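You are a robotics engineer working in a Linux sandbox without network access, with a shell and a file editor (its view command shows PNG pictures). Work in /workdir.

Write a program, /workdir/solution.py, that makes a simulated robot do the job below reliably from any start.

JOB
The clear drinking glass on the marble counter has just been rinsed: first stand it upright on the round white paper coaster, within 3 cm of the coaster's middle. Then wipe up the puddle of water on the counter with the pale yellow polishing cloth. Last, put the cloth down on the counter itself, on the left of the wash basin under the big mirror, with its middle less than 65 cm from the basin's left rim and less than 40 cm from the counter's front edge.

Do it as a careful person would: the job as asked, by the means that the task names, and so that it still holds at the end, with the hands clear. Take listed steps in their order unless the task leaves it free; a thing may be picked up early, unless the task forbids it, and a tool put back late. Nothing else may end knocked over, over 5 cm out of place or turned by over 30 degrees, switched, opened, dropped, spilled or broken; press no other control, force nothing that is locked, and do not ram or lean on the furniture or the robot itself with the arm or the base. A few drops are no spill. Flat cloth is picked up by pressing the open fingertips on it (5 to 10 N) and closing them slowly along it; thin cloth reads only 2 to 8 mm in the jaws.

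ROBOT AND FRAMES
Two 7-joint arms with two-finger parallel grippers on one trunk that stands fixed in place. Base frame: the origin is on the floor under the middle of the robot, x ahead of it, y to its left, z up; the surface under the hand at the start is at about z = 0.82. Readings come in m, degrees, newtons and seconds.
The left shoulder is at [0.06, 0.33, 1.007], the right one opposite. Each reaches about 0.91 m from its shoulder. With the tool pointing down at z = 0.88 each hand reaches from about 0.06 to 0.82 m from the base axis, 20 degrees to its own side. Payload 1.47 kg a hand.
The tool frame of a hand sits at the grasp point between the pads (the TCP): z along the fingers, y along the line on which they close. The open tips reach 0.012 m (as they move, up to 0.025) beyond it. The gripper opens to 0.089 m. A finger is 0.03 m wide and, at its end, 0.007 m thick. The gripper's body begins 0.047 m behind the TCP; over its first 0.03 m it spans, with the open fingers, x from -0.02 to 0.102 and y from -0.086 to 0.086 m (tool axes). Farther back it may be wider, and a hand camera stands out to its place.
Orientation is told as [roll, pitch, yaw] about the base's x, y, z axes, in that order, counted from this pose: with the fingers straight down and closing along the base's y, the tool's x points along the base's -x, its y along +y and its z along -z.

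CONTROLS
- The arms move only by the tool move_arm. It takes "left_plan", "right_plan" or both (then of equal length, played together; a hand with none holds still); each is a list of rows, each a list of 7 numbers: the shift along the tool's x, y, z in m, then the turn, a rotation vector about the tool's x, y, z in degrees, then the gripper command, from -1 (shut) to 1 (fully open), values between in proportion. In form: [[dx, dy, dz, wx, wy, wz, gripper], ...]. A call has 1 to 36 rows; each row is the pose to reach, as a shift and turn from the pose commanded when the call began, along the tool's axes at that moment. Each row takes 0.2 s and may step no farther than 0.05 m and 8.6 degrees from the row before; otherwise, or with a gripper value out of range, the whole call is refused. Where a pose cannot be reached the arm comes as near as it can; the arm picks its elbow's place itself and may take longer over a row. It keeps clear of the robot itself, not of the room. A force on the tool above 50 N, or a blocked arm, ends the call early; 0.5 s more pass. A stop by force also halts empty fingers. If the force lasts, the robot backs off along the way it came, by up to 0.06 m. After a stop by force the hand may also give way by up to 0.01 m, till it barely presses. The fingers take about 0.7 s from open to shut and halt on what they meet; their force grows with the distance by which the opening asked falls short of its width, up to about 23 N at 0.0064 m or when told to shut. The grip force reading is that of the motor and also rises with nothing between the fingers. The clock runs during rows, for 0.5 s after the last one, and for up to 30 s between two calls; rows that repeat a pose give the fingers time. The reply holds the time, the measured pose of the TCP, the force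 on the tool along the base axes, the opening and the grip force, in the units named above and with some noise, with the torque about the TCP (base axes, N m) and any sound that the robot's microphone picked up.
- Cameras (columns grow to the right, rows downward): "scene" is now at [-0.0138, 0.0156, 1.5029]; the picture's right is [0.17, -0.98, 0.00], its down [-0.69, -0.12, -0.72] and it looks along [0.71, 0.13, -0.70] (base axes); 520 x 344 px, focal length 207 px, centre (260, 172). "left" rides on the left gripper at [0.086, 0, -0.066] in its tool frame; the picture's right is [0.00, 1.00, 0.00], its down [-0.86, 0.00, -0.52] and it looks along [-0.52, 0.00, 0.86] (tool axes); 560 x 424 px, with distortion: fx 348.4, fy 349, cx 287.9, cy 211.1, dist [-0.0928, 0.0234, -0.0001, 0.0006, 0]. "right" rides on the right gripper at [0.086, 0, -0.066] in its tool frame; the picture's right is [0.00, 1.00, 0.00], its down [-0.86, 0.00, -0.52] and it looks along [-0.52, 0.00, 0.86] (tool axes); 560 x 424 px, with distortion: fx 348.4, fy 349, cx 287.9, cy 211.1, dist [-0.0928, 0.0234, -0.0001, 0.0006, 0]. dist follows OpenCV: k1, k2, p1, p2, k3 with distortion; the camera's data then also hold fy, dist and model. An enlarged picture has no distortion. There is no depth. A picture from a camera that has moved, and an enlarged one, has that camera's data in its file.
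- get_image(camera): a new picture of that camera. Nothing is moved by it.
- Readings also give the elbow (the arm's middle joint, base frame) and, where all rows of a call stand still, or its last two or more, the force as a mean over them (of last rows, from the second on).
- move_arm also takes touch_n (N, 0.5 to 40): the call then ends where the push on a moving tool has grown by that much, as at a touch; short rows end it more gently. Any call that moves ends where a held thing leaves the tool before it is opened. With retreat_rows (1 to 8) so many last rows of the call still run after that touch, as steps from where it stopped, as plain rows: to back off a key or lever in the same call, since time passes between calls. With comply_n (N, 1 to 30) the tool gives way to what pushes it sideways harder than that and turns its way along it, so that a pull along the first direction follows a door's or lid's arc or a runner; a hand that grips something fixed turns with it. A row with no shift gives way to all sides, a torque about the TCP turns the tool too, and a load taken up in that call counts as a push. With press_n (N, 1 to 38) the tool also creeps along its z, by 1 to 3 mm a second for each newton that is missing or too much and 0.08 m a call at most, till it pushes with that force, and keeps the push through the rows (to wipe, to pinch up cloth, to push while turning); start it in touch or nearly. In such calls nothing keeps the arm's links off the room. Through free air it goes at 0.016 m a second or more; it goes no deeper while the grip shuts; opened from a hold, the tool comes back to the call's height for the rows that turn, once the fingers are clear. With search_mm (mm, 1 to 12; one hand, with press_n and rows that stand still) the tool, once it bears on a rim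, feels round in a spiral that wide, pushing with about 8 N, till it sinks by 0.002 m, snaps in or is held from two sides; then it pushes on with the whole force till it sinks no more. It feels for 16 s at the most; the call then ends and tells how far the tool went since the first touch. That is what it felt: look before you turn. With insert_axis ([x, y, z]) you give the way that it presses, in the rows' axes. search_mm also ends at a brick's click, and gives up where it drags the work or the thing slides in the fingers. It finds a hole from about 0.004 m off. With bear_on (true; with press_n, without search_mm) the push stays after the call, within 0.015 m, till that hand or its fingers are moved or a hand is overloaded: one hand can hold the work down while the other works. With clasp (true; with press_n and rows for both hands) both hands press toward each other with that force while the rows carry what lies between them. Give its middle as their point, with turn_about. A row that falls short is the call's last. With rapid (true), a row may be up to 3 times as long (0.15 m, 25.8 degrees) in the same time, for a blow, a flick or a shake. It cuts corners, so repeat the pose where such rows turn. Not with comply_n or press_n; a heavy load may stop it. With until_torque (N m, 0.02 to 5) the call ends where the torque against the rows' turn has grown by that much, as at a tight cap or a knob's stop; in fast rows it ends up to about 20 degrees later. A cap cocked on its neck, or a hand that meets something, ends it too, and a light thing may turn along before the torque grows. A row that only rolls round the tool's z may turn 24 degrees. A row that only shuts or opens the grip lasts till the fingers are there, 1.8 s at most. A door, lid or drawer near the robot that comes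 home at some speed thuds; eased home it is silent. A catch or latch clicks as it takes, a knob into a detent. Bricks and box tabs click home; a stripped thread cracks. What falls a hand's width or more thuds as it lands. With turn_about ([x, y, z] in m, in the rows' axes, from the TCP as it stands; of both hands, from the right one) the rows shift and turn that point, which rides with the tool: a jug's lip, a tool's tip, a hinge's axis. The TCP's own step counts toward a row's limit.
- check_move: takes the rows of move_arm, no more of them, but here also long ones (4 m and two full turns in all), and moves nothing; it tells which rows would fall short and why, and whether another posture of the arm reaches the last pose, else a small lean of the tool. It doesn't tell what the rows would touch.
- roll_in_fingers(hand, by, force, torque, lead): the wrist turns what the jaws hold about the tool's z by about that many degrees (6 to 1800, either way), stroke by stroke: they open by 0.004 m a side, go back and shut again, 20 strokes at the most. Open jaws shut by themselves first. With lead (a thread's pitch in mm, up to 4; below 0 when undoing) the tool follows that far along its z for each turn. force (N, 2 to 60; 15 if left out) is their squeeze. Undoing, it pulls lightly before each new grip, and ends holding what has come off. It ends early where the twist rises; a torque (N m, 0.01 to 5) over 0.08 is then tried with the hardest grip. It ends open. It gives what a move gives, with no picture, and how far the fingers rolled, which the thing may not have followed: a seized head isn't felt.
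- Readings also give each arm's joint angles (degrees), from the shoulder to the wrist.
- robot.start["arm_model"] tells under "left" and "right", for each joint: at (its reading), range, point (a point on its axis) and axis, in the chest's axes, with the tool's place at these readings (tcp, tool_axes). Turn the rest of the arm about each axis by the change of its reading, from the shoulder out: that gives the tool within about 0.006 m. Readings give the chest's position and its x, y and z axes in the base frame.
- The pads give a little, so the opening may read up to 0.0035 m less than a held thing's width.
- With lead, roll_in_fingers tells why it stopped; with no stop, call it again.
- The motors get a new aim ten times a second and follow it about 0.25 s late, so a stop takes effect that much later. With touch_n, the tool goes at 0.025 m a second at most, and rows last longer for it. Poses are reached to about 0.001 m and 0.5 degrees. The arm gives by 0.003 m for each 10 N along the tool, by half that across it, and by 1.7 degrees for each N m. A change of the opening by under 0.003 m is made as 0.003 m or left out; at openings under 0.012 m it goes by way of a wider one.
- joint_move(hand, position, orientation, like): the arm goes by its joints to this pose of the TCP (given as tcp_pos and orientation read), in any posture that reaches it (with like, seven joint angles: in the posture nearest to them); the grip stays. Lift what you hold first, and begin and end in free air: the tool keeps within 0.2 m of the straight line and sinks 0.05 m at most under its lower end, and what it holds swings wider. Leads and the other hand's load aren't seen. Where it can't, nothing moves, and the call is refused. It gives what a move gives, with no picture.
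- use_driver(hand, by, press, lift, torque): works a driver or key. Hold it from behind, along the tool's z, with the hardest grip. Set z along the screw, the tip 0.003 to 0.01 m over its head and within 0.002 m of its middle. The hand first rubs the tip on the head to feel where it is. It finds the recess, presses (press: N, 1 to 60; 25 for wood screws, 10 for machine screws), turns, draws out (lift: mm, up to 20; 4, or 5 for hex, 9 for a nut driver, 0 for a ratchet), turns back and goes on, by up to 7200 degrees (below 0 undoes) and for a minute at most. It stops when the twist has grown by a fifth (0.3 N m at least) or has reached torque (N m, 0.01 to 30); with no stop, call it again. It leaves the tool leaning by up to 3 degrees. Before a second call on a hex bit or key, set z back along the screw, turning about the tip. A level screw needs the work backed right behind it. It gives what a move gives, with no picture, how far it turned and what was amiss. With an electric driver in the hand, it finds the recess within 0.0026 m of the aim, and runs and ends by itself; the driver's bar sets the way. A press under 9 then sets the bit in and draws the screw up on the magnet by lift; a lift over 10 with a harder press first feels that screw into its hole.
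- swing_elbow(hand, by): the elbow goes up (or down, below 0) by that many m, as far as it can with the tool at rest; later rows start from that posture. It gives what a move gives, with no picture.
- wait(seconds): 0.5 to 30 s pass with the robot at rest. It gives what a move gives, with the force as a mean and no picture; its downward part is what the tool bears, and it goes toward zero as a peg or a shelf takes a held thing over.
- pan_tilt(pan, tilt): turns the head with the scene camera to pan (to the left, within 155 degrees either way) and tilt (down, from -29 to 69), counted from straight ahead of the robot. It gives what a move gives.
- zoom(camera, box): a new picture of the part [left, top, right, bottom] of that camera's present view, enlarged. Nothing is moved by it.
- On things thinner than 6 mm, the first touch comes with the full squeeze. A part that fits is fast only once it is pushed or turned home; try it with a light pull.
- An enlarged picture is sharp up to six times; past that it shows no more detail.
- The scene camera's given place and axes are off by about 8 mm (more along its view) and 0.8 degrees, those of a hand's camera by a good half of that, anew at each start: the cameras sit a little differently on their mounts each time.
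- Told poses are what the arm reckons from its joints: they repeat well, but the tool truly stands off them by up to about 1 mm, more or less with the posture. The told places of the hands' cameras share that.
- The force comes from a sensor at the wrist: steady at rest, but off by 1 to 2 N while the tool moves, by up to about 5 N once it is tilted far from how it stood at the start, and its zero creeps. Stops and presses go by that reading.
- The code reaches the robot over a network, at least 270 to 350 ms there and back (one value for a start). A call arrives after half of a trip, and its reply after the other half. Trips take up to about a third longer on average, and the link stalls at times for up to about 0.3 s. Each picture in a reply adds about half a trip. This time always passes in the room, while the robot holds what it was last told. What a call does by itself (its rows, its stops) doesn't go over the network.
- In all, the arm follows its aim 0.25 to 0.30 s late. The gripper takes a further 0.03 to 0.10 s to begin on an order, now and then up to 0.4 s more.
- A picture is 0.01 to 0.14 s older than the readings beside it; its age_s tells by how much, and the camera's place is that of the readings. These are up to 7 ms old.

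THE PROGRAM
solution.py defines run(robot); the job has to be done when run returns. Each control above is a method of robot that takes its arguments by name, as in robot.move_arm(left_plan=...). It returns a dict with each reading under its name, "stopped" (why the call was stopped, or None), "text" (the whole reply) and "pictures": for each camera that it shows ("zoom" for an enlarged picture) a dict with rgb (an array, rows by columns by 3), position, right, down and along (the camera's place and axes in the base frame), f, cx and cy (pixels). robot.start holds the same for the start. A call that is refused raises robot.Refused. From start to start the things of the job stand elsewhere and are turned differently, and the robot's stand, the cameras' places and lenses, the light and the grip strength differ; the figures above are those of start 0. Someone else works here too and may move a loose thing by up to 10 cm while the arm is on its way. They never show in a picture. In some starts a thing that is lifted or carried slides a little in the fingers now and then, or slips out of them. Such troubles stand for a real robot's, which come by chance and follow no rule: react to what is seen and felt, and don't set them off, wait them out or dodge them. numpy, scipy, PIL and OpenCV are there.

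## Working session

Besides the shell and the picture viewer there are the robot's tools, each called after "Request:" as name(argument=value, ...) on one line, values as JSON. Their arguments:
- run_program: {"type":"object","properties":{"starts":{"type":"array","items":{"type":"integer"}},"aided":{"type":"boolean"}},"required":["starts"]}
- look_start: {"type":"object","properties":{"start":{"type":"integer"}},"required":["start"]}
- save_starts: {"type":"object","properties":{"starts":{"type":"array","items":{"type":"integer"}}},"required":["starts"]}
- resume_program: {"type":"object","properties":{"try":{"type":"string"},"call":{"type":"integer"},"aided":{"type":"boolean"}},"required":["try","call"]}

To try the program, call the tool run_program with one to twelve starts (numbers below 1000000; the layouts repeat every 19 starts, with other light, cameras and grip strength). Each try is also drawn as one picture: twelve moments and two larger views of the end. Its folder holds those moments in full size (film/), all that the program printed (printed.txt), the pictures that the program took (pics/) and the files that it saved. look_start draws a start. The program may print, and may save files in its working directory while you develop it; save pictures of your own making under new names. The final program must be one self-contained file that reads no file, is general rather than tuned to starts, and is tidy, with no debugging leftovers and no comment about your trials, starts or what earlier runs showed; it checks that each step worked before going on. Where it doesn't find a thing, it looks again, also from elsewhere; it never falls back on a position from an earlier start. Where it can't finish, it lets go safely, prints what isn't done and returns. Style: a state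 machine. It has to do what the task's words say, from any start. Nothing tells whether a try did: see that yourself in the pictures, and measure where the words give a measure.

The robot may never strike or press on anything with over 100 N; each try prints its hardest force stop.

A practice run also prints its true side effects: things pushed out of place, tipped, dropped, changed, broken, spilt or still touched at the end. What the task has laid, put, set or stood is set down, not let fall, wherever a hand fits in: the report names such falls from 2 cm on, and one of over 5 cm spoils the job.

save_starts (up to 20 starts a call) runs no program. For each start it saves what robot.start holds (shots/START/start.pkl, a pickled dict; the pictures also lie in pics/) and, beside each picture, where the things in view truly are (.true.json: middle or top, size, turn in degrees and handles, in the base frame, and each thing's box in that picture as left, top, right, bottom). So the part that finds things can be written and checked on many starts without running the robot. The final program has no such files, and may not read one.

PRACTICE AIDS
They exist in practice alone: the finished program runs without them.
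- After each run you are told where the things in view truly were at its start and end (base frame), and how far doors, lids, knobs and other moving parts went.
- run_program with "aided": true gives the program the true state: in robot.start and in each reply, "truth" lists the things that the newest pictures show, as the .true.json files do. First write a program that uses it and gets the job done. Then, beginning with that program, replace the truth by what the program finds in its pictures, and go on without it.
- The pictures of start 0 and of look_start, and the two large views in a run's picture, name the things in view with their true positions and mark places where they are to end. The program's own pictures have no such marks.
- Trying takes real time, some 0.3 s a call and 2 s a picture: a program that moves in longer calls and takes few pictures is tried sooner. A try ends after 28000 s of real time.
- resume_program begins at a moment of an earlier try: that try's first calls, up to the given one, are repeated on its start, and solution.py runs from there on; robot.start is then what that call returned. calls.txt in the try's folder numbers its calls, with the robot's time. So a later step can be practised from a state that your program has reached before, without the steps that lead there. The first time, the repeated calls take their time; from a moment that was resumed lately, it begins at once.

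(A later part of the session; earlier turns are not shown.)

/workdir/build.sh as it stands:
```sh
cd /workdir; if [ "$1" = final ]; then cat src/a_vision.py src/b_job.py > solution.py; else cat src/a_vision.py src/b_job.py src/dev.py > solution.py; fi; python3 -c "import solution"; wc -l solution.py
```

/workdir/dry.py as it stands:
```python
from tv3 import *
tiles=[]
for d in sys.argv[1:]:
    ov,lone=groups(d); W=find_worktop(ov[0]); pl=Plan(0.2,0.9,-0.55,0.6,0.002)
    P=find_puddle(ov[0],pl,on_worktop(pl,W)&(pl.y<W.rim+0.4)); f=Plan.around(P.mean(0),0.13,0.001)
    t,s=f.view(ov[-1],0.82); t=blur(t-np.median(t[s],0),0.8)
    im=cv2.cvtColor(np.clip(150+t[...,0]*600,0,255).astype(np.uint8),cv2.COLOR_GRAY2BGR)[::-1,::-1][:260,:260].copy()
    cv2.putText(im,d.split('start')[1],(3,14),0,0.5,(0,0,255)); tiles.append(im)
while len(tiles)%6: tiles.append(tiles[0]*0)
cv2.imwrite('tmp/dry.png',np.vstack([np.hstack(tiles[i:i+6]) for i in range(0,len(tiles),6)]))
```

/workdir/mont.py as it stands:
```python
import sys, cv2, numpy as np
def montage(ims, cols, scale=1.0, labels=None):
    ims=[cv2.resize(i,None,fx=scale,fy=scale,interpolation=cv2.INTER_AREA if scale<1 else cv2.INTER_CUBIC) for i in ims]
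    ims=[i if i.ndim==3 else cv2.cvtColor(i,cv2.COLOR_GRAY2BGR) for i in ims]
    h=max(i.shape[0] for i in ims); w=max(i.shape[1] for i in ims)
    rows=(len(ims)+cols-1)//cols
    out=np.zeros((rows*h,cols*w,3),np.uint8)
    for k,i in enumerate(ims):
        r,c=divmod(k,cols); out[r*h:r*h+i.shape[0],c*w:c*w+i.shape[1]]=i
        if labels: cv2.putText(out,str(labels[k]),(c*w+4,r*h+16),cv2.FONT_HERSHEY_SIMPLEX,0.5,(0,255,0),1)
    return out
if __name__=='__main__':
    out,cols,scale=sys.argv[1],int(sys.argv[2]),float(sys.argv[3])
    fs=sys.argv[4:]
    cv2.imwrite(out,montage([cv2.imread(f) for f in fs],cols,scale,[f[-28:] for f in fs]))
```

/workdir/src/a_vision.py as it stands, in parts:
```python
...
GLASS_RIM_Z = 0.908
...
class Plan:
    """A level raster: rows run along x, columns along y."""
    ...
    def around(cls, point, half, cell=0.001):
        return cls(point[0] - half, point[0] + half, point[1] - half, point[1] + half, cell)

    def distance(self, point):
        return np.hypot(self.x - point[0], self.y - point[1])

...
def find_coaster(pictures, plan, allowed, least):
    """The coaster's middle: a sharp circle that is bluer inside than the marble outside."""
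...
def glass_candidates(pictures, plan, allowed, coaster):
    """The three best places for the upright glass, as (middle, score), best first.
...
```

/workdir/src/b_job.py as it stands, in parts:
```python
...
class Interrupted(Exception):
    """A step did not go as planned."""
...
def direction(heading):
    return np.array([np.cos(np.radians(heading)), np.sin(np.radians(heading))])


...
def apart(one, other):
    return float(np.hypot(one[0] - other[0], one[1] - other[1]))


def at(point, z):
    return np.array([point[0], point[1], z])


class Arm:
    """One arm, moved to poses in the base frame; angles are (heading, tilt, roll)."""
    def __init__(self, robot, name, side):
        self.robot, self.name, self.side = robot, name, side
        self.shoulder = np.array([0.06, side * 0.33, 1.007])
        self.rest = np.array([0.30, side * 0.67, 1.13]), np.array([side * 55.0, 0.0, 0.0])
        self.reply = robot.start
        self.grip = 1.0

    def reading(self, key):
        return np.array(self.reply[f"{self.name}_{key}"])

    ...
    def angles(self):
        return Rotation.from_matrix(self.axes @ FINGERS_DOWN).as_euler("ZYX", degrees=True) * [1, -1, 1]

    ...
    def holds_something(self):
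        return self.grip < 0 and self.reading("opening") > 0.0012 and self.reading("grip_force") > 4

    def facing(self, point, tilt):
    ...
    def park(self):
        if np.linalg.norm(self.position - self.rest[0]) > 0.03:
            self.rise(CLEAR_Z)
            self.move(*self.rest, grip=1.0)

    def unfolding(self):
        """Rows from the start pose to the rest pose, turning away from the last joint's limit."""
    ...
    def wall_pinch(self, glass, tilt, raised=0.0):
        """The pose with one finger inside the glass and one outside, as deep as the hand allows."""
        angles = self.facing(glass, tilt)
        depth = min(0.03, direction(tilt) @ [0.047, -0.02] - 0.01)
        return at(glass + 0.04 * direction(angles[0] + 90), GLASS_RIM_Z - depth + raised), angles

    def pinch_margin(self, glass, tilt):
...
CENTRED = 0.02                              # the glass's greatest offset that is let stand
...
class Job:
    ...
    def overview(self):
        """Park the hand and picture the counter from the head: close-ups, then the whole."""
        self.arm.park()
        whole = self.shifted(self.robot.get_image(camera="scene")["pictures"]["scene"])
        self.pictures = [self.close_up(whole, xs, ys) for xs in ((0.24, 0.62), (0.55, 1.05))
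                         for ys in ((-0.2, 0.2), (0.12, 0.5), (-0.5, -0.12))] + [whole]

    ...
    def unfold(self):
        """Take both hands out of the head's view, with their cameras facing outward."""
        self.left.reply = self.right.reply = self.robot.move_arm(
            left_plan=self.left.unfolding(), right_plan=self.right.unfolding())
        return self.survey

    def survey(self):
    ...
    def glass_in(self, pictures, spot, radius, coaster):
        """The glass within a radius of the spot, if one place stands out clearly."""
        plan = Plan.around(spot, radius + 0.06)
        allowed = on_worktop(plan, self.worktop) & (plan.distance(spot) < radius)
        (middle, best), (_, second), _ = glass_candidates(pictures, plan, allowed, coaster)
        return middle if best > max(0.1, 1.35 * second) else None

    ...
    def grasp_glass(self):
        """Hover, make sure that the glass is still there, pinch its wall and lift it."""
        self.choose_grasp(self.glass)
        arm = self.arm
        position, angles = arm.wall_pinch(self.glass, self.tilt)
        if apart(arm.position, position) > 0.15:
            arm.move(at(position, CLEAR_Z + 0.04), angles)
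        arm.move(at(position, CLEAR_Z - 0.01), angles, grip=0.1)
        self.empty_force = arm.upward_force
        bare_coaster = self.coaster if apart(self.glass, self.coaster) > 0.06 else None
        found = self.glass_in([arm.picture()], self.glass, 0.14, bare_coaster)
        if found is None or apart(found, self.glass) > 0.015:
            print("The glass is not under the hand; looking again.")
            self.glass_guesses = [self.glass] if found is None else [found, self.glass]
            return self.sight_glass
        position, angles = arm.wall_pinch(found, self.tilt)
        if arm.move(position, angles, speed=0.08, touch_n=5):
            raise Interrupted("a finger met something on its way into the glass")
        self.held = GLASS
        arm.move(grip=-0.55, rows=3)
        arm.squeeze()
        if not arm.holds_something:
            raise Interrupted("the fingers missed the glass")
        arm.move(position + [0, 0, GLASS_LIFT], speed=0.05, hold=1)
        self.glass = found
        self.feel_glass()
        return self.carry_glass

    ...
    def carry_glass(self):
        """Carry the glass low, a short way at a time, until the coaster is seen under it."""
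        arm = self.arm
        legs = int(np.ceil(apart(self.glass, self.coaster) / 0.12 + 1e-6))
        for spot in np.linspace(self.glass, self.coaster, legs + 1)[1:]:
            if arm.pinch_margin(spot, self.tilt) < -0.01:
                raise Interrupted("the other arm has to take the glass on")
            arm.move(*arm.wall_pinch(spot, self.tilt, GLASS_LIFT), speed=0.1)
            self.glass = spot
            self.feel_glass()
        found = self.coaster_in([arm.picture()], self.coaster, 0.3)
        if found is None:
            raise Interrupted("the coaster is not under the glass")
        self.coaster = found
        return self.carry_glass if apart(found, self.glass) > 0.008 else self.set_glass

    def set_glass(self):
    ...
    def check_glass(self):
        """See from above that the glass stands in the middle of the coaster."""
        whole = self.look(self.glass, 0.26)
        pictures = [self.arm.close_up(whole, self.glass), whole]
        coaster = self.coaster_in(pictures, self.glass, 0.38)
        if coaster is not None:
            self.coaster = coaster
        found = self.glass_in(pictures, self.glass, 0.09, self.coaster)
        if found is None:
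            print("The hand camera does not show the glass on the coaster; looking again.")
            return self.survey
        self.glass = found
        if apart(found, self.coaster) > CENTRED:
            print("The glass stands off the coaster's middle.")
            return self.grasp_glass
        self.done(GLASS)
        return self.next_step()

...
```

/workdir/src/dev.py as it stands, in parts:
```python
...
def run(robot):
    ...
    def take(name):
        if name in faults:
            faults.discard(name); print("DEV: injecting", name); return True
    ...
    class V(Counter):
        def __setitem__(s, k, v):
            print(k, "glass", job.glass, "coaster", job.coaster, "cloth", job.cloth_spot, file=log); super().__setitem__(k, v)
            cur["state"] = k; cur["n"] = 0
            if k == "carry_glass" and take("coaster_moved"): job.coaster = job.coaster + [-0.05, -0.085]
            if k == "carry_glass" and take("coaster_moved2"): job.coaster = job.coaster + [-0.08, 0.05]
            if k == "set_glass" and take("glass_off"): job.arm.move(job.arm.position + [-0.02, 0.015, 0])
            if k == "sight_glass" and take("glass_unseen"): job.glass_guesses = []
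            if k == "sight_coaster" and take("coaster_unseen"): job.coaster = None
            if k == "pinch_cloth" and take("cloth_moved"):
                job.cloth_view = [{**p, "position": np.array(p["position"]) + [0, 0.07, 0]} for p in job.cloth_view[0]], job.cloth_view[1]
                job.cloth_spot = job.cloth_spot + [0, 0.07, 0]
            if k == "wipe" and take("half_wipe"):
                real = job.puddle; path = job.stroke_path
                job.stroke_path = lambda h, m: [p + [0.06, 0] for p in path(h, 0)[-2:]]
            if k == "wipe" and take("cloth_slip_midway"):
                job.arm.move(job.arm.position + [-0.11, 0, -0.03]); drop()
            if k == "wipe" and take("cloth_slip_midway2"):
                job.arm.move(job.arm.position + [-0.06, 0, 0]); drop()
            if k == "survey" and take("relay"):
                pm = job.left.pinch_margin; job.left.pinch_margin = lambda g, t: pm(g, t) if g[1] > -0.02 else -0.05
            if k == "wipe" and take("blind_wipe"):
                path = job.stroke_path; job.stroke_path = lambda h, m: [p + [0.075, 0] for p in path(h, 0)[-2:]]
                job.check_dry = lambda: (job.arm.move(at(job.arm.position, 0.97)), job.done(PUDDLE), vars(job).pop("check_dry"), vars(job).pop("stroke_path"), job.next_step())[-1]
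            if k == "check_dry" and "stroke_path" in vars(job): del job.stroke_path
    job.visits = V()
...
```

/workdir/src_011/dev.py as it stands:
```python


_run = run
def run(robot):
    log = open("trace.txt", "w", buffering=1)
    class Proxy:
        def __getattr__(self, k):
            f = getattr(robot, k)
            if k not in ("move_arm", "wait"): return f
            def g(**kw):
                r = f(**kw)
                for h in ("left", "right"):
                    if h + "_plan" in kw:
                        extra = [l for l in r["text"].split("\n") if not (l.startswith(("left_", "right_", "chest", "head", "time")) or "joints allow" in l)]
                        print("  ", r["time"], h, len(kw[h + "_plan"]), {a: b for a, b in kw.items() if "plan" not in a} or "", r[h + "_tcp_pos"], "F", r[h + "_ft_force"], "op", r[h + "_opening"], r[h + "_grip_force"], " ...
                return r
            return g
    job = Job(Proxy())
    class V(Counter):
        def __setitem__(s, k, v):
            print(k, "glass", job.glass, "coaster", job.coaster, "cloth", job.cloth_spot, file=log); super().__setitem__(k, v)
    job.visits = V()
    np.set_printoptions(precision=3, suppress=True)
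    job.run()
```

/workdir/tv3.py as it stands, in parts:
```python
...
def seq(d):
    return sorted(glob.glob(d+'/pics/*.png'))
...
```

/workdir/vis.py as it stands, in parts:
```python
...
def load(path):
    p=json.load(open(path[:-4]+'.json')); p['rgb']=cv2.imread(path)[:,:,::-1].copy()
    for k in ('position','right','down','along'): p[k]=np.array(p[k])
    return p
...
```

```bash
cd /workdir && cat > tv13.py <<'E'
import sys,glob,re,os; sys.path.insert(0,'src')
from a_vision import *
from vis import load
from tv3 import seq
def carry_pics(d):
    """hand pictures taken with the glass held: TCP low (camera under 1.03 m) before the second overview"""
    out=[]
    for f in seq(d)[3:]:
        if f.endswith(('left.png','right.png')):
            p=load(f)
            if p['position'][2]<1.025: out.append((f,p))
    return out
def coaster_of(d):
    m=re.findall(r'^sight_glass glass .* coaster \[(.*?)\]',open(d+'/trace.txt').read(),re.M)
    return np.array(m[0].split(),float)
def cscore(pics,plan,al):
    keep={}; pk=Plan.peak
    def spy(self,score): keep['s']=score; return pk(self,score)
    Plan.peak=spy; m=find_coaster(pics,plan,al,0.0); Plan.peak=pk
    return m,keep['s']
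if __name__=='__main__':
  for d in sys.argv[1:]:
    c=coaster_of(d)
    for f,p in carry_pics(d):
        plan=Plan.around(c,0.2); m,s=cscore([p],plan,plan.distance(c)<0.19); dd=plan.distance(c)
        print(f,'cam',(p['position']-[c[0],c[1],0]).round(2),'true %.2f'%s[dd<0.01].max(),'other %.2f'%s[dd>0.014].max(),(m-c).round(3))
E
python3 tv13.py runs/011_* runs/012_* runs/013_*; python3 mont.py tmp/m.png 2 1.3 runs/013_start38/pics/030_right.png runs/013_start44/pics/029_right.png
```

```text
runs/011_start19/pics/030_right.png cam [0.01 0.06 1.01] true 0.43 other 0.19 [0. 0.]
runs/011_start20/pics/031_left.png cam [0.07 0.03 0.99] true 0.51 other 0.21 [ 0.    -0.001]
runs/011_start21/pics/031_left.png cam [0.04 0.04 1.01] true 0.41 other 0.18 [0.    0.002]
runs/011_start22/pics/031_right.png cam [-0.01  0.07  1.  ] true 0.39 other 0.17 [0.002 0.   ]
runs/011_start23/pics/033_right.png cam [0.01 0.08 0.99] true 0.44 other 0.15 [0.    0.001]
runs/011_start25/pics/029_left.png cam [0.05 0.03 1.01] true 0.41 other 0.23 [0.    0.002]
runs/011_start26/pics/029_right.png cam [0.01 0.06 1.01] true 0.38 other 0.18 [ 0.001 -0.001]
runs/011_start26/pics/113_left.png cam [0.09 0.   0.99] true 0.40 other 0.38 [0.012 0.   ]
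runs/011_start26/pics/115_left.png cam [0.09 0.02 0.99] true 0.41 other 0.39 [0.012 0.   ]
runs/011_start27/pics/028_right.png cam [0.02 0.08 0.99] true 0.51 other 0.20 [ 0.    -0.001]
runs/011_start29/pics/026_right.png cam [0.02 0.06 1.  ] true 0.40 other 0.23 [0.003 0.002]
runs/011_start30/pics/028_left.png cam [0.07 0.04 0.99] true 0.54 other 0.19 [0. 0.]
runs/011_start31/pics/031_left.png cam [0.07 0.02 0.99] true 0.47 other 0.18 [0.001 0.   ]
runs/011_start35/pics/031_left.png cam [0.07 0.04 0.99] true 0.52 other 0.18 [ 0.    -0.001]
runs/012_start20/pics/033_left.png cam [0.07 0.03 0.99] true 0.50 other 0.22 [-0.001 -0.001]
runs/012_start21/pics/066_left.png cam [0.05 0.05 1.01] true 0.44 other 0.17 [0.    0.002]
runs/012_start23/pics/029_right.png cam [-0.04 -0.01  0.99] true 0.41 other 0.14 [0.001 0.001]
runs/012_start23/pics/031_right.png cam [0.01 0.08 0.99] true 0.43 other 0.15 [0.001 0.   ]
runs/012_start25/pics/028_left.png cam [0.05 0.03 1.01] true 0.41 other 0.23 [0.001 0.002]
runs/012_start26/pics/034_right.png cam [0.01 0.06 1.01] true 0.40 other 0.20 [ 0.    -0.001]
runs/012_start27/pics/029_right.png cam [0.02 0.07 0.99] true 0.51 other 0.19 [0. 0.]
runs/012_start27/pics/048_right.png cam [0.02 0.07 0.99] true 0.51 other 0.19 [-0.001 -0.002]
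runs/013_start36/pics/061_left.png cam [0.07 0.04 0.99] true 0.49 other 0.19 [-0.001  0.003]
runs/013_start37/pics/031_left.png cam [0.06 0.04 1.  ] true 0.49 other 0.17 [-0.001  0.   ]
runs/013_start38/pics/030_right.png cam [0.01 0.06 1.  ] true 0.24 other 0.21 [-0.008  0.005]
runs/013_start39/pics/048_left.png cam [0.06 0.03 1.  ] true 0.45 other 0.17 [-0.001 -0.002]
runs/013_start40/pics/031_left.png cam [0.04 0.04 1.01] true 0.37 other 0.15 [0. 0.]
runs/013_start40/pics/050_left.png cam [0.06 0.05 0.99] true 0.51 other 0.19 [ 0.003 -0.001]
runs/013_start41/pics/032_right.png cam [-0.1   0.12  1.  ] true 0.37 other 0.12 [0.001 0.   ]
runs/013_start41/pics/035_right.png cam [-0.01  0.07  1.  ] true 0.50 other 0.16 [0.    0.001]
runs/013_start42/pics/028_right.png cam [0.01 0.08 0.99] true 0.44 other 0.18 [ 0.002 -0.001]
runs/013_start43/pics/060_right.png cam [0.02 0.08 0.99] true 0.48 other 0.15 [0. 0.]
runs/013_start44/pics/029_right.png cam [0.   0.05 1.02] true 0.29 other 0.22 [-0.001  0.002]
runs/013_start45/pics/028_right.png cam [-0.04 -0.03  1.01] true 0.72 other 0.22 [-0.001 -0.002]
runs/013_start45/pics/031_right.png cam [0.   0.06 1.01] true 0.43 other 0.18 [-0.001  0.   ]
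```

View /workdir/tmp/m.png

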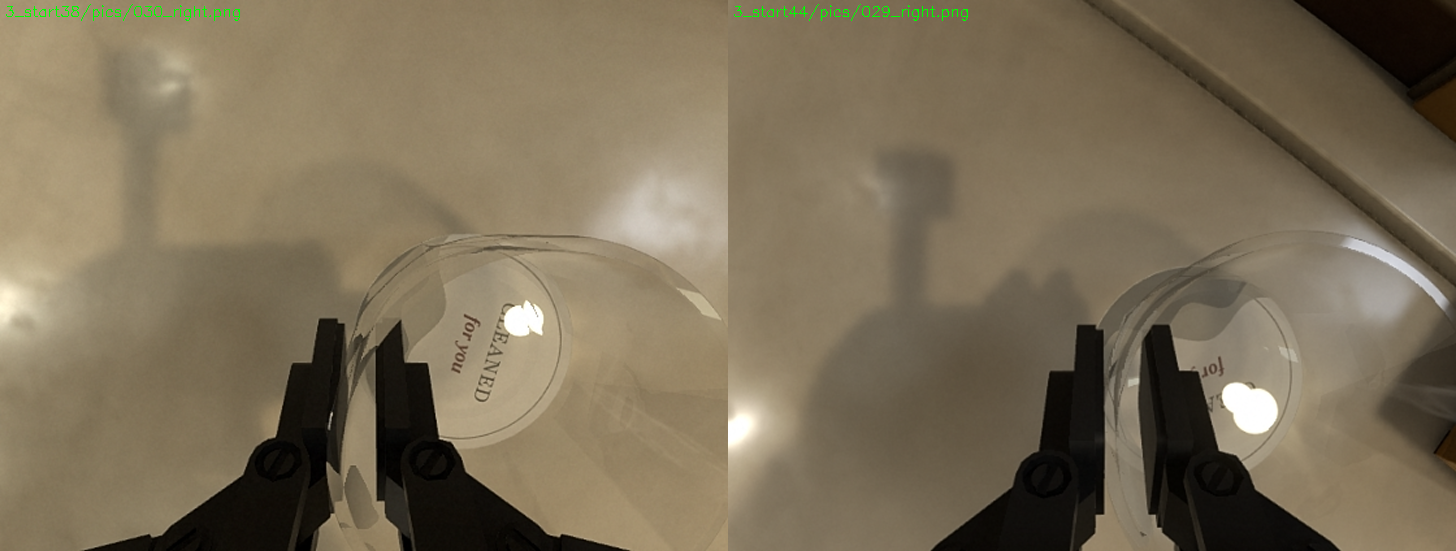

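```bash
cd /workdir && cat > tv14.py <<'E'
import sys,glob,re,os; sys.path.insert(0,'src')
from a_vision import *
from vis import load
from tv3 import seq
from tv13 import cscore
for d in sys.argv[1:]:
    F=seq(d); T=re.findall(r'^check_glass glass \[(.*?)\] coaster \[(.*?)\]',open(d+'/trace.txt').read(),re.M) if os.path.exists(d+'/trace.txt') else None; k=0
    for i,f in enumerate(F[:-1]):
        if f.endswith(('left.png','right.png')) and F[i+1].endswith('zoom.png'):
            z=load(F[i+1])
            if z['position'][2]>1.3: continue
            w=load(f); g=z['position'][:2]+z['along'][:2]*(0.82-z['position'][2])/z['along'][2]
            s=f[5:]
            for pics in ([w],[z,w]):
                plan=Plan.around(g,0.2); m,sc=cscore(pics,plan,plan.distance(g)<0.19)
                p2=Plan.around(g,0.15); c=glass_candidates(pics,p2,p2.distance(g)<0.09,m)
                s+=' | coaster %.2f (%.2f) glass %.2f (%.2f) off %.3f'%(sc.max(),sc[plan.distance(m)>0.014].max(),c[0][1],c[1][1],np.linalg.norm(c[0][0]-m))
            print(s)
E
python3 tv14.py runs/012_* runs/013_*
```

```text
012_start20/pics/040_left.png | coaster 0.45 (0.27) glass 0.13 (0.08) off 0.001 | coaster 0.52 (0.29) glass 0.15 (0.09) off 0.002
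012_start21/pics/072_left.png | coaster 0.47 (0.35) glass 0.28 (0.06) off 0.005 | coaster 0.53 (0.37) glass 0.28 (0.10) off 0.004
012_start23/pics/038_right.png | coaster 0.43 (0.26) glass 0.14 (0.04) off 0.001 | coaster 0.49 (0.32) glass 0.18 (0.06) off 0.004
012_start25/pics/035_left.png | coaster 0.51 (0.35) glass 0.25 (0.11) off 0.007 | coaster 0.53 (0.38) glass 0.28 (0.12) off 0.007
012_start26/pics/040_right.png | coaster 0.47 (0.21) glass 0.09 (0.08) off 0.012 | coaster 0.53 (0.25) glass 0.15 (0.08) off 0.013
012_start27/pics/036_right.png | coaster 0.66 (0.27) glass 0.16 (0.08) off 0.026 | coaster 0.68 (0.30) glass 0.18 (0.09) off 0.026
012_start27/pics/054_right.png | coaster 0.55 (0.33) glass 0.22 (0.05) off 0.002 | coaster 0.58 (0.36) glass 0.26 (0.13) off 0.002
013_start36/pics/067_left.png | coaster 0.54 (0.38) glass 0.26 (0.07) off 0.005 | coaster 0.57 (0.42) glass 0.30 (0.07) off 0.005
013_start37/pics/037_left.png | coaster 0.56 (0.32) glass 0.26 (0.07) off 0.006 | coaster 0.60 (0.38) glass 0.28 (0.12) off 0.006
013_start39/pics/054_left.png | coaster 0.40 (0.26) glass 0.11 (0.07) off 0.008 | coaster 0.46 (0.29) glass 0.15 (0.10) off 0.009
013_start40/pics/039_left.png | coaster 0.56 (0.19) glass 0.12 (0.07) off 0.025 | coaster 0.61 (0.24) glass 0.16 (0.07) off 0.025
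013_start40/pics/057_left.png | coaster 0.46 (0.26) glass 0.15 (0.04) off 0.002 | coaster 0.53 (0.29) glass 0.18 (0.12) off 0.002
013_start41/pics/041_right.png | coaster 0.55 (0.37) glass 0.28 (0.11) off 0.006 | coaster 0.60 (0.39) glass 0.30 (0.18) off 0.006
013_start42/pics/035_right.png | coaster 0.53 (0.35) glass 0.19 (0.06) off 0.004 | coaster 0.54 (0.37) glass 0.19 (0.12) off 0.007
013_start43/pics/067_right.png | coaster 0.41 (0.32) glass 0.19 (0.05) off 0.004 | coaster 0.48 (0.34) glass 0.23 (0.08) off 0.004
013_start44/pics/054_left.png | coaster 0.52 (0.37) glass 0.28 (0.10) off 0.004 | coaster 0.56 (0.39) glass 0.27 (0.13) off 0.004
013_start45/pics/037_right.png | coaster 0.40 (0.32) glass 0.21 (0.05) off 0.007 | coaster 0.48 (0.35) glass 0.25 (0.08) off 0.006
```

```bash
cd /workdir && sed -e 's/for pics in (\[w\],\[z,w\]):/for pics,R in (([z],0.09),([z],0.06),([z,w],0.06)):/' -e 's/p2.distance(g)<0.09/p2.distance(g)<R/' -e 's/plan=Plan.around(g,0.2); m,sc=cscore(pics,/plan=Plan.around(g,0.2); m,sc=cscore([z,w],/' -e "s/s+=' | coaster %.2f (%.2f) glass %.2f (%.2f) off %.3f'%(sc.max(),sc\[plan.distance(m)>0.014\].max(),/s+=' | glass %.2f (%.2f) off %.3f'%(/" tv14.py > tv15.py && python3 tv15.py runs/012_* runs/013_*
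```

```text
012_start20/pics/040_left.png | glass 0.17 (0.05) off 0.002 | glass 0.17 (0.05) off 0.002 | glass 0.15 (0.08) off 0.002
012_start21/pics/072_left.png | glass 0.29 (0.06) off 0.004 | glass 0.29 (0.06) off 0.004 | glass 0.28 (0.10) off 0.004
012_start23/pics/038_right.png | glass 0.20 (0.06) off 0.004 | glass 0.20 (0.06) off 0.004 | glass 0.18 (0.06) off 0.004
012_start25/pics/035_left.png | glass 0.28 (0.08) off 0.007 | glass 0.28 (0.08) off 0.007 | glass 0.28 (0.12) off 0.007
012_start26/pics/040_right.png | glass 0.15 (0.08) off 0.003 | glass 0.15 (0.08) off 0.003 | glass 0.15 (0.08) off 0.013
012_start27/pics/036_right.png | glass 0.14 (0.09) off 0.022 | glass 0.14 (0.09) off 0.022 | glass 0.18 (0.09) off 0.026
012_start27/pics/054_right.png | glass 0.26 (0.07) off 0.001 | glass 0.26 (0.07) off 0.001 | glass 0.26 (0.13) off 0.002
013_start36/pics/067_left.png | glass 0.30 (0.07) off 0.005 | glass 0.30 (0.07) off 0.005 | glass 0.30 (0.07) off 0.005
013_start37/pics/037_left.png | glass 0.28 (0.07) off 0.007 | glass 0.28 (0.07) off 0.007 | glass 0.28 (0.12) off 0.006
013_start39/pics/054_left.png | glass 0.17 (0.06) off 0.007 | glass 0.17 (0.06) off 0.007 | glass 0.15 (0.10) off 0.009
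013_start40/pics/039_left.png | glass 0.16 (0.10) off 0.013 | glass 0.16 (0.10) off 0.013 | glass 0.16 (0.07) off 0.025
013_start40/pics/057_left.png | glass 0.18 (0.07) off 0.002 | glass 0.18 (0.07) off 0.002 | glass 0.18 (0.12) off 0.002
013_start41/pics/041_right.png | glass 0.29 (0.10) off 0.006 | glass 0.29 (0.10) off 0.006 | glass 0.30 (0.18) off 0.006
013_start42/pics/035_right.png | glass 0.19 (0.06) off 0.006 | glass 0.19 (0.06) off 0.006 | glass 0.19 (0.12) off 0.007
013_start43/pics/067_right.png | glass 0.22 (0.07) off 0.004 | glass 0.22 (0.07) off 0.004 | glass 0.23 (0.08) off 0.004
013_start44/pics/054_left.png | glass 0.27 (0.09) off 0.004 | glass 0.27 (0.09) off 0.004 | glass 0.27 (0.13) off 0.004
013_start45/pics/037_right.png | glass 0.26 (0.07) off 0.007 | glass 0.26 (0.07) off 0.007 | glass 0.25 (0.08) off 0.006
```

```bash
cd /workdir && python3 - <<'E'
b=open('src/b_job.py').read()
def rep(s,old,new):
    assert s.count(old)==1,(s.count(old),old); return s.replace(old,new)
b=rep(b,'''        return self.grip < 0 and self.reading("opening") > 0.0012 and self.reading("grip_force") > 4
''','''        return self.grip < -0.99 and self.reading("opening") > 0.0012
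''')
b=rep(b,'''        self.grip = 1.0

''','''        self.grip = 1.0
        self.wall_side = 1                  # pinch the glass's left wall, or with -1 its right

''')
b=rep(b,'''        return at(glass + 0.04 * direction(angles[0] + 90), GLASS_RIM_Z - depth + raised), angles
''','''        wall = glass + 0.04 * direction(angles[0] + 90 * self.wall_side)
        return at(wall, GLASS_RIM_Z - depth + raised), angles
''')
b=rep(b,'''            raise Interrupted("a finger met something on its way into the glass")
''','''            arm.wall_side *= -1
            raise Interrupted("a finger met something on its way into the glass")
''')
b=rep(b,'''        """Carry the glass low, a short way at a time, until the coaster is seen under it."""''','''        """Carry the glass low, a short way at a time, and follow the coaster if it has moved."""''')
b=rep(b,'''        if found is None:
            raise Interrupted("the coaster is not under the glass")
        self.coaster = found
        return self.carry_glass if apart(found, self.glass) > 0.008 else self.set_glass
''','''        if found is not None:               # else the fingers hide it, and check_glass decides
            self.coaster = found
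        return self.carry_glass if apart(self.coaster, self.glass) > 0.008 else self.set_glass
''')
b=rep(b,'''        if coaster is not None:
            self.coaster = coaster
        found = self.glass_in(pictures, self.glass, 0.09, self.coaster)
        if found is None:
            print("The hand camera does not show the glass on the coaster; looking again.")
            return self.survey
        self.glass = found
        if apart(found, self.coaster) > CENTRED:
''','''        glass = self.glass_in(pictures, self.glass, 0.09, coaster)
        if coaster is None or glass is None:
            print("The hand camera does not show the glass on the coaster; looking again.")
            return self.survey
        self.coaster, self.glass = coaster, glass
        if apart(glass, coaster) > CENTRED:
''')
open('src/b_job.py','w').write(b)
E
sh build.sh; python3 dry.py runs/012_* runs/013_*
```

```text
1050 solution.py
```

View /workdir/tmp/dry.png

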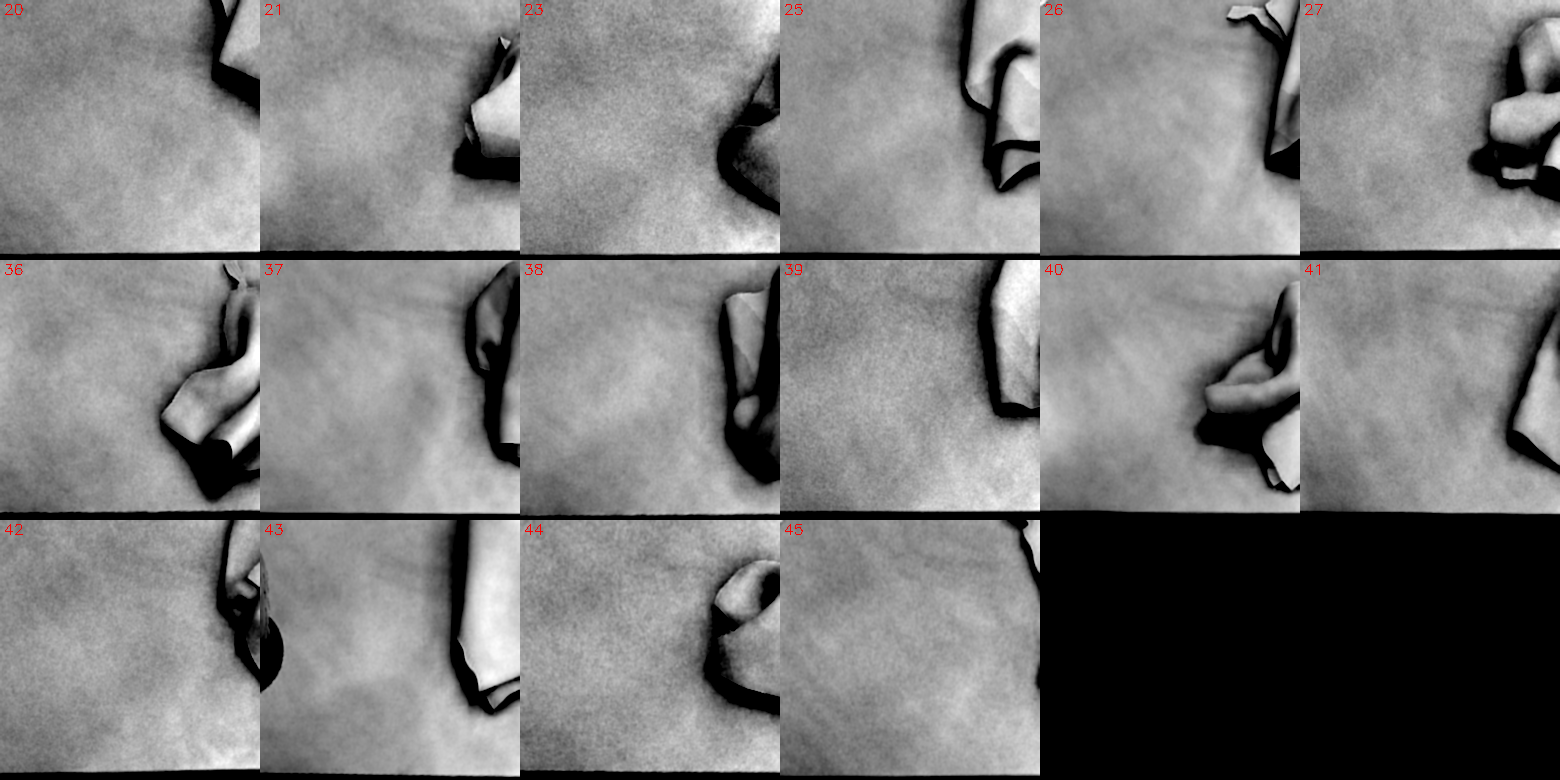

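```bash
cd /workdir && python3 - <<'E'
b=open('src/b_job.py').read(); d=open('src/dev.py').read()
def rep(s,old,new):
    assert s.count(old)==1,(s.count(old),old); return s.replace(old,new)
b=rep(b,'''        self.left.reply = self.right.reply = self.robot.move_arm(
            left_plan=self.left.unfolding(), right_plan=self.right.unfolding())
        return self.survey
''','''        reply = self.robot.move_arm(left_plan=self.left.unfolding(),
                                    right_plan=self.right.unfolding())
        self.left.reply = self.right.reply = reply
        if reply["stopped"]:
            raise Interrupted(reply["stopped"])
        return self.survey
''')
b=rep(b,'''        """Park the hand and picture the counter from the head: close-ups, then the whole."""
        self.arm.park()
''','''        """Park the hands and picture the counter from the head: close-ups, then the whole."""
        self.left.park()
        self.right.park()
''')
d=rep(d,'''            if k == "check_dry" and''','''            if k == "grasp_glass":
                for name, off in (("rim_hit", (0, 0.028)), ("miss_out", (0, 0.06)), ("miss_tangent", (0.018, 0))):
                    if take(name):
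                        for arm in (job.left, job.right):
                            def move(position=None, angles=None, *a, arm=arm, off=off, **kw):
                                if kw.get("touch_n") == 5:
                                    position = position + at(off[0] * direction(angles[0]) + off[1] * direction(angles[0] + 90), 0)
                                    del job.left.move, job.right.move
                                return Arm.move(arm, position, angles, *a, **kw)
                            arm.move = move
                        break
            if k == "review" and take("review_changed"): job.wet_pictures = [{**p, "position": p["position"] + [0, 0.01, 0]} for p in job.wet_pictures]
            if k == "check_dry" and''')
open('src/b_job.py','w').write(b); open('src/dev.py','w').write(d)
E
sh build.sh; rm -f tmp/faults/*; i=0; for f in "rim_hit review_changed" "rim_hit" "miss_out review_changed" "miss_tangent" "rim_hit glass_slip"; do echo "$f" > tmp/faults/0$i; i=$((i+1)); done; chmod -R 777 tmp/faults
```

```text
1066 solution.py
```

Request:
run_program(starts=[46,47,48,49,50])

```text
start 46: the program ran to its end; ended at 212 s after 95 calls; force stops 0; side effects: none; picture: runs/014_start46/film.png
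truly, at the start (base frame, m): drinking glass middle [0.591, -0.1, 0.864], turned 10.0 degrees; right coaster top [0.57, 0.147, 0.82], turned -47.0 degrees; polishing cloth middle [0.771, -0.108, 0.919], its own corners [[0.862, -0.001, 0.921], [0.864, -0.215, 0.921], [0.859, -0.22, 0.918], [0.899, 0.022, 0.918]], 54% lying open; wash counter top [0.46, 0.03, 0.82], turned -90.0 degrees; paper coaster middle [0.57, 0.147, 0.82], turned -67.0 degrees; bamboo box drawer middle [0.752, -0.095, 0.853], slid to 0.0 (shut 0.0, open 0.15); bamboo box middle [0.79, -0.095, 0.868], turned -90.0 degrees
truly, at the end (base frame, m): drinking glass middle [0.571, 0.148, 0.864], turned 32.0 degrees; right coaster top [0.57, 0.147, 0.82], turned -47.0 degrees; polishing cloth middle [0.435, -0.144, 0.834], its own corners [[0.514, -0.088, 0.827], [0.492, -0.16, 0.822], [0.493, -0.147, 0.828], [0.533, -0.11, 0.822]], 30% lying open; wash counter top [0.46, 0.03, 0.82], turned -90.0 degrees; hair dryer middle [0.686, 0.745, 0.857], turned -90.0 degrees
truly, parts that move: bamboo box drawer slides from 0 (shut) to 150 (open) mm: 0 at the start, 0 to 0 on the way, 0 at the end; top supply drawer slides from 0 (shut) to 360 (open) mm: 0 at the start, 0 to 0 on the way, 0 at the end; mirror light button slides from 0 (shut) to 4 (open) mm: -0 at the start, -0 to -0 on the way, -0 at the end; middle supply drawer slides from 0 (shut) to 360 (open) mm: 0 at the start, 0 to 0 on the way, 0 at the end
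DEV FAULT: miss_out review_changed
DEV: injecting miss_out
grasp_glass: a finger met something on its way into the glass
After wiping, 1% of the puddle's outline shows.
The cloth lies 0.17 m from the rim and 0.18 m from the edge.
DEV: injecting review_changed
All done.

start 47: the program ran to its end; ended at 201 s after 92 calls; force stops 0; side effects: none; picture: runs/014_start47/film.png
truly, at the start (base frame, m): drinking glass middle [0.656, -0.221, 0.864], turned -85.0 degrees; right coaster top [0.454, 0.167, 0.82], turned -7.0 degrees; polishing cloth middle [0.871, -0.108, 0.919], its own corners [[0.962, -0.001, 0.921], [0.964, -0.215, 0.921], [0.959, -0.22, 0.918], [0.999, 0.022, 0.918]], 54% lying open; wash counter top [0.56, 0.03, 0.82], turned -90.0 degrees; paper coaster middle [0.454, 0.167, 0.82], turned -28.0 degrees
truly, at the end (base frame, m): drinking glass middle [0.449, 0.171, 0.864], turned -62.0 degrees; right coaster top [0.454, 0.168, 0.82], turned -7.0 degrees; polishing cloth middle [0.528, -0.137, 0.833], its own corners [[0.603, -0.079, 0.825], [0.594, -0.165, 0.823], [0.581, -0.148, 0.825], [0.626, -0.094, 0.822]], 33% lying open; wash counter top [0.56, 0.03, 0.82], turned -90.0 degrees
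truly, parts that move: top supply drawer slides from 0 (shut) to 360 (open) mm: 0 at the start, 0 to 0 on the way, 0 at the end; bamboo box drawer slides from 0 (shut) to 150 (open) mm: 0 at the start, 0 to 0 on the way, 0 at the end; mirror light button slides from 0 (shut) to 4 (open) mm: -0 at the start, -0 to -0 on the way, -0 at the end; middle supply drawer slides from 0 (shut) to 360 (open) mm: 0 at the start, 0 to 0 on the way, 0 at the end
DEV FAULT: miss_tangent
DEV: injecting miss_tangent
The glass stands off the coaster's middle.
After wiping, 1% of the puddle's outline shows.
The cloth lies 0.18 m from the rim and 0.19 m from the edge.
All done.

start 48: the program ran to its end; ended at 201 s after 96 calls; force stops 0; side effects: none; picture: runs/014_start48/film.png
truly, at the start (base frame, m): drinking glass middle [0.696, -0.071, 0.864], turned 56.0 degrees; right coaster top [0.668, 0.082, 0.82], turned 149.0 degrees; polishing cloth middle [0.871, -0.158, 0.919], its own corners [[0.962, -0.051, 0.921], [0.964, -0.265, 0.921], [0.959, -0.27, 0.918], [0.999, -0.028, 0.918]], 54% lying open; wash counter top [0.56, -0.02, 0.82], turned -90.0 degrees; paper coaster middle [0.668, 0.082, 0.82], turned 128.0 degrees
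truly, at the end (base frame, m): drinking glass middle [0.673, 0.089, 0.864], turned 82.0 degrees; right coaster top [0.668, 0.082, 0.82], turned 150.0 degrees; polishing cloth middle [0.523, -0.237, 0.835], its own corners [[0.599, -0.194, 0.826], [0.588, -0.231, 0.822], [0.579, -0.214, 0.822], [0.625, -0.168, 0.822]], 21% lying open; wash counter top [0.56, -0.02, 0.82], turned -90.0 degrees
truly, parts that move: bamboo box drawer slides from 0 (shut) to 150 (open) mm: 0 at the start, 0 to 0 on the way, 0 at the end; top supply drawer slides from 0 (shut) to 360 (open) mm: 0 at the start, 0 to 0 on the way, 0 at the end; mirror light button slides from 0 (shut) to 4 (open) mm: -0 at the start, -0 to -0 on the way, -0 at the end; middle supply drawer slides from 0 (shut) to 360 (open) mm: 0 at the start, 0 to 0 on the way, 0 at the end
DEV FAULT: rim_hit glass_slip
DEV: injecting rim_hit
DEV: injecting glass_slip
carry_glass: the glass does not hang in the fingers
After wiping, 1% of the puddle's outline shows.
The cloth lies 0.14 m from the rim and 0.19 m from the edge.
All done.

start 49: the program ran to its end; ended at 192 s after 82 calls; force stops 0; side effects: none; picture: runs/014_start49/film.png
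truly, at the start (base frame, m): drinking glass middle [0.636, 0.018, 0.864], turned -87.0 degrees; right coaster top [0.509, 0.301, 0.82], turned -23.0 degrees; polishing cloth middle [0.871, -0.158, 0.919], its own corners [[0.962, -0.051, 0.921], [0.964, -0.266, 0.921], [0.959, -0.271, 0.918], [0.999, -0.029, 0.918]], 54% lying open; wash counter top [0.56, -0.02, 0.82], turned -90.0 degrees; paper coaster middle [0.509, 0.301, 0.82], turned -44.0 degrees
truly, at the end (base frame, m): drinking glass middle [0.508, 0.299, 0.864], turned -61.0 degrees; right coaster top [0.509, 0.301, 0.82], turned -23.0 degrees; polishing cloth middle [0.521, -0.192, 0.839], its own corners [[0.568, -0.1, 0.822], [0.591, -0.212, 0.826], [0.587, -0.206, 0.833], [0.625, -0.156, 0.825]], 26% lying open; wash counter top [0.56, -0.02, 0.82], turned -90.0 degrees
truly, parts that move: bamboo box drawer slides from 0 (shut) to 150 (open) mm: 0 at the start, 0 to 0 on the way, 0 at the end; top supply drawer slides from 0 (shut) to 360 (open) mm: 0 at the start, 0 to 0 on the way, 0 at the end; mirror light button slides from 0 (shut) to 4 (open) mm: -0 at the start, -0 to -0 on the way, -0 at the end; middle supply drawer slides from 0 (shut) to 360 (open) mm: 0 at the start, 0 to 0 on the way, 0 at the end
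DEV FAULT: rim_hit review_changed
DEV: injecting rim_hit
The glass is not under the hand; looking again.
After wiping, 3% of the puddle's outline shows.
The cloth lies 0.18 m from the rim and 0.18 m from the edge.
DEV: injecting review_changed
All done.

start 50: the program ran to its end; ended at 159 s after 75 calls; force stops 0; side effects: none; picture: runs/014_start50/film.png
truly, at the start (base frame, m): drinking glass middle [0.478, -0.045, 0.864], turned -104.0 degrees; right coaster top [0.622, 0.179, 0.82], turned -161.0 degrees; polishing cloth middle [0.771, -0.058, 0.919], its own corners [[0.862, 0.049, 0.921], [0.864, -0.166, 0.921], [0.859, -0.171, 0.918], [0.899, 0.071, 0.918]], 54% lying open; wash counter top [0.46, 0.08, 0.82], turned -90.0 degrees; paper coaster middle [0.622, 0.179, 0.82], turned 178.0 degrees
truly, at the end (base frame, m): drinking glass middle [0.628, 0.182, 0.864], turned -74.0 degrees; right coaster top [0.622, 0.179, 0.82], turned -161.0 degrees; polishing cloth middle [0.429, -0.071, 0.835], its own corners [[0.522, -0.048, 0.829], [0.49, -0.112, 0.822], [0.48, -0.1, 0.825], [0.502, -0.007, 0.822]], 27% lying open; wash counter top [0.46, 0.08, 0.82], turned -90.0 degrees
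truly, parts that move: bamboo box drawer slides from 0 (shut) to 150 (open) mm: 0 at the start, 0 to 0 on the way, 0 at the end; mirror light button slides from 0 (shut) to 4 (open) mm: -0 at the start, -0 to -0 on the way, -0 at the end; top supply drawer slides from 0 (shut) to 360 (open) mm: 0 at the start, 0 to 0 on the way, 0 at the end; middle supply drawer slides from 0 (shut) to 360 (open) mm: 0 at the start, 0 to 0 on the way, 0 at the end
DEV FAULT: rim_hit
DEV: injecting rim_hit
After wiping, 0% of the puddle's outline shows.
The cloth lies 0.19 m from the rim and 0.18 m from the edge.
All done.
```

```bash
cd /workdir && for s in 46 50; do echo == $s; awk '/^grasp_glass/{f=1} /^sight_puddle/{exit} f' runs/014_start$s/trace.txt | cut -c1-140; done; awk '/^review/{f=1} f' runs/014_start49/trace.txt | cut -c1-140
```

```text
== 46
grasp_glass glass [ 0.59  -0.103] coaster [0.567 0.147] cloth None
   26.2 right 3  [0.5751, -0.0679, 0.9615] F [-0.3, -0.2, 0.1] op 0.0488 0.1 q [22, 11, 5, 110, -3, 45, 6] 
   30.2 right 7 {'touch_n': 5} [0.563, -0.0397, 0.9228] F [-0.1, -0.2, 0.0] op 0.0488 0.1 q [29, 14, 2, 112, -4, 39, 10] stopped in row 4 (r
recover glass [ 0.59  -0.103] coaster [0.567 0.147] cloth None
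   33.0 right 3  [0.5631, -0.0418, 0.9699] F [-0.1, -0.2, -0.1] op 0.0488 0.0 q [28, 11, 2, 108, -3, 46, 9] 
survey glass [ 0.59  -0.103] coaster [0.567 0.147] cloth None
   39.7 right 18  [0.302, -0.6699, 1.1302] F [-0.1, 0.0, -0.1] op 0.0888 0.0 q [-8, -15, -40, 102, -9, 90, 8] 
sight_coaster glass [ 0.59  -0.103] coaster [0.568 0.151] cloth None
   51.0 right 21  [0.5399, 0.1236, 1.0001] F [-0.2, -0.1, 0.0] op 0.0888 0.1 q [30, 17, 15, 103, -7, 30, 5] 
sight_glass glass [ 0.59  -0.103] coaster [0.567 0.147] cloth None
   54.4 right 6  [0.553, -0.1017, 0.999] F [-0.3, -0.4, 0.3] op 0.0888 0.1 q [18, -5, 6, 130, 2, 24, -1] 
grasp_glass glass [ 0.589 -0.09 ] coaster [0.567 0.147] cloth None
   56.6 right 3  [0.6053, -0.1269, 0.9606] F [-0.2, 0.0, 0.2] op 0.0493 0.1 q [16, 11, 4, 109, 0, 45, -4] 
   61.7 right 6 {'touch_n': 5} [0.6013, -0.1312, 0.8777] F [-0.4, -0.3, 0.6] op 0.0493 0.0 q [16, 17, 4, 116, 0, 32, -4] 
   63.8 right 3  [0.6013, -0.131, 0.8775] F [-0.3, -0.2, 0.0] op 0.02 0.1 q [16, 17, 4, 116, 0, 32, -4] 
   65.5 right 2  [0.6012, -0.1304, 0.8781] F [-0.1, -0.6, 2.4] op 0.008 23.6 q [15, 17, 5, 116, 0, 32, -5] 
   67.2 right 4  [0.6009, -0.1314, 0.902] F [-0.2, -0.2, -3.1] op 0.008 24.2 q [16, 15, 4, 115, 0, 36, -4] 
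carry_glass glass [ 0.585 -0.095] coaster [0.567 0.147] cloth None
   69.8 right 5  [0.6001, -0.0501, 0.9032] F [-0.3, -0.4, -3.0] op 0.0077 23.8 q [23, 20, 5, 107, 0, 38, -5] 
   71.7 right 5  [0.597, 0.0351, 0.903] F [0.2, -0.4, -3.1] op 0.0077 24.0 q [29, 28, 6, 95, -4, 42, -1] 
   73.5 right 5  [0.5941, 0.1175, 0.9023] F [-0.3, -0.3, -3.2] op 0.0077 23.7 q [34, 38, 8, 79, -5, 48, -1] 
set_glass glass [0.567 0.147] coaster [0.567 0.147] cloth None
   76.2 right 4 {'touch_n': 3} [0.5944, 0.1173, 0.8807] F [-0.2, -0.3, -2.1] op 0.0077 23.8 q [34, 39, 8, 81, -5, 46, -1] stopped in row 4 (
   79.3 right 8  [0.5943, 0.1177, 0.8805] F [-0.2, -0.2, 0.2] op 0.0317 0.0 q [34, 39, 8, 81, -6, 46, -1] 
   81.3 right 5  [0.5944, 0.1179, 0.9695] F [-0.1, -0.3, -0.1] op 0.0317 0.0 q [34, 35, 9, 72, -5, 58, -1] 
check_glass glass [0.567 0.147] coaster [0.567 0.147] cloth None
   82.9 right 3  [0.5393, 0.1207, 0.9799] F [-0.3, 0.0, 0.1] op 0.0883 0.1 q [34, 17, 10, 106, -6, 26, 4] 
== 50
grasp_glass glass [ 0.483 -0.048] coaster [0.626 0.182] cloth None
   22.6 left 3  [0.5102, -0.0178, 0.9608] F [-0.2, 0.1, 0.4] op 0.0488 0.0 q [55, 10, -18, 112, 6, 44, -8] 
   27.5 left 6 {'touch_n': 5} [0.5294, 0.0018, 0.8772] F [-0.5, 0.1, 0.7] op 0.0491 0.1 q [50, 17, -16, 116, 12, 33, -16] 
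   29.6 left 3  [0.5297, 0.0019, 0.8776] F [-0.2, -0.6, 0.2] op 0.0195 0.2 q [50, 17, -16, 116, 12, 33, -15] 
   31.2 left 2  [0.5296, 0.0022, 0.8781] F [-0.3, 0.4, 1.6] op 0.0082 27.2 q [50, 17, -16, 116, 12, 33, -16] 
   33.0 left 5  [0.5118, -0.0194, 0.9025] F [0.1, 0.0, -2.8] op 0.0074 27.0 q [53, 14, -16, 115, 9, 36, -10] 
carry_glass glass [ 0.485 -0.049] coaster [0.626 0.182] cloth None
   34.9 left 5  [0.5534, 0.0614, 0.9024] F [0.0, -0.2, -2.9] op 0.0074 27.5 q [48, 13, -20, 118, 9, 35, -11] 
   36.7 left 5  [0.595, 0.1419, 0.9033] F [-0.3, 0.3, -3.0] op 0.0074 27.7 q [45, 14, -27, 116, 13, 36, -13] 
   38.5 left 5  [0.636, 0.2209, 0.9035] F [0.0, -0.3, -2.8] op 0.0074 27.2 q [38, 18, -29, 112, 16, 38, -15] 
set_glass glass [0.626 0.182] coaster [0.627 0.181] cloth None
   41.2 left 4 {'touch_n': 3} [0.636, 0.2207, 0.8793] F [0.1, -0.3, -1.8] op 0.0074 27.5 q [36, 21, -28, 113, 18, 35, -17] stopped in row 4 
   43.8 left 8  [0.6364, 0.2204, 0.8793] F [0.0, 0.1, 0.0] op 0.0308 0.1 q [36, 21, -28, 113, 18, 35, -16] 
   45.6 left 5  [0.6357, 0.2208, 0.9706] F [0.2, 0.0, 0.1] op 0.0308 0.0 q [38, 13, -30, 106, 11, 47, -11] 
check_glass glass [0.626 0.182] coaster [0.627 0.181] cloth None
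   47.2 left 3  [0.5892, 0.1921, 0.9786] F [0.3, 0.0, 0.2] op 0.0889 0.1 q [43, -3, -29, 131, -3, 21, 2] 
review glass [0.504 0.296] coaster [0.506 0.299] cloth [ 0.815 -0.162  0.915]
check_glass glass [0.504 0.296] coaster [0.506 0.299] cloth [ 0.815 -0.162  0.915]
   183.3 right 25  [0.4803, 0.266, 0.9813] F [-0.1, -0.3, 0.6] op 0.0873 0.0 q [37, 33, 22, 84, -19, 35, 11] 
   191.4 right 25  [0.299, -0.6696, 1.1263] F [-0.7, 0.0, 0.9] op 0.0873 0.0 q [-4, -16, -42, 102, -10, 90, 10] 
```

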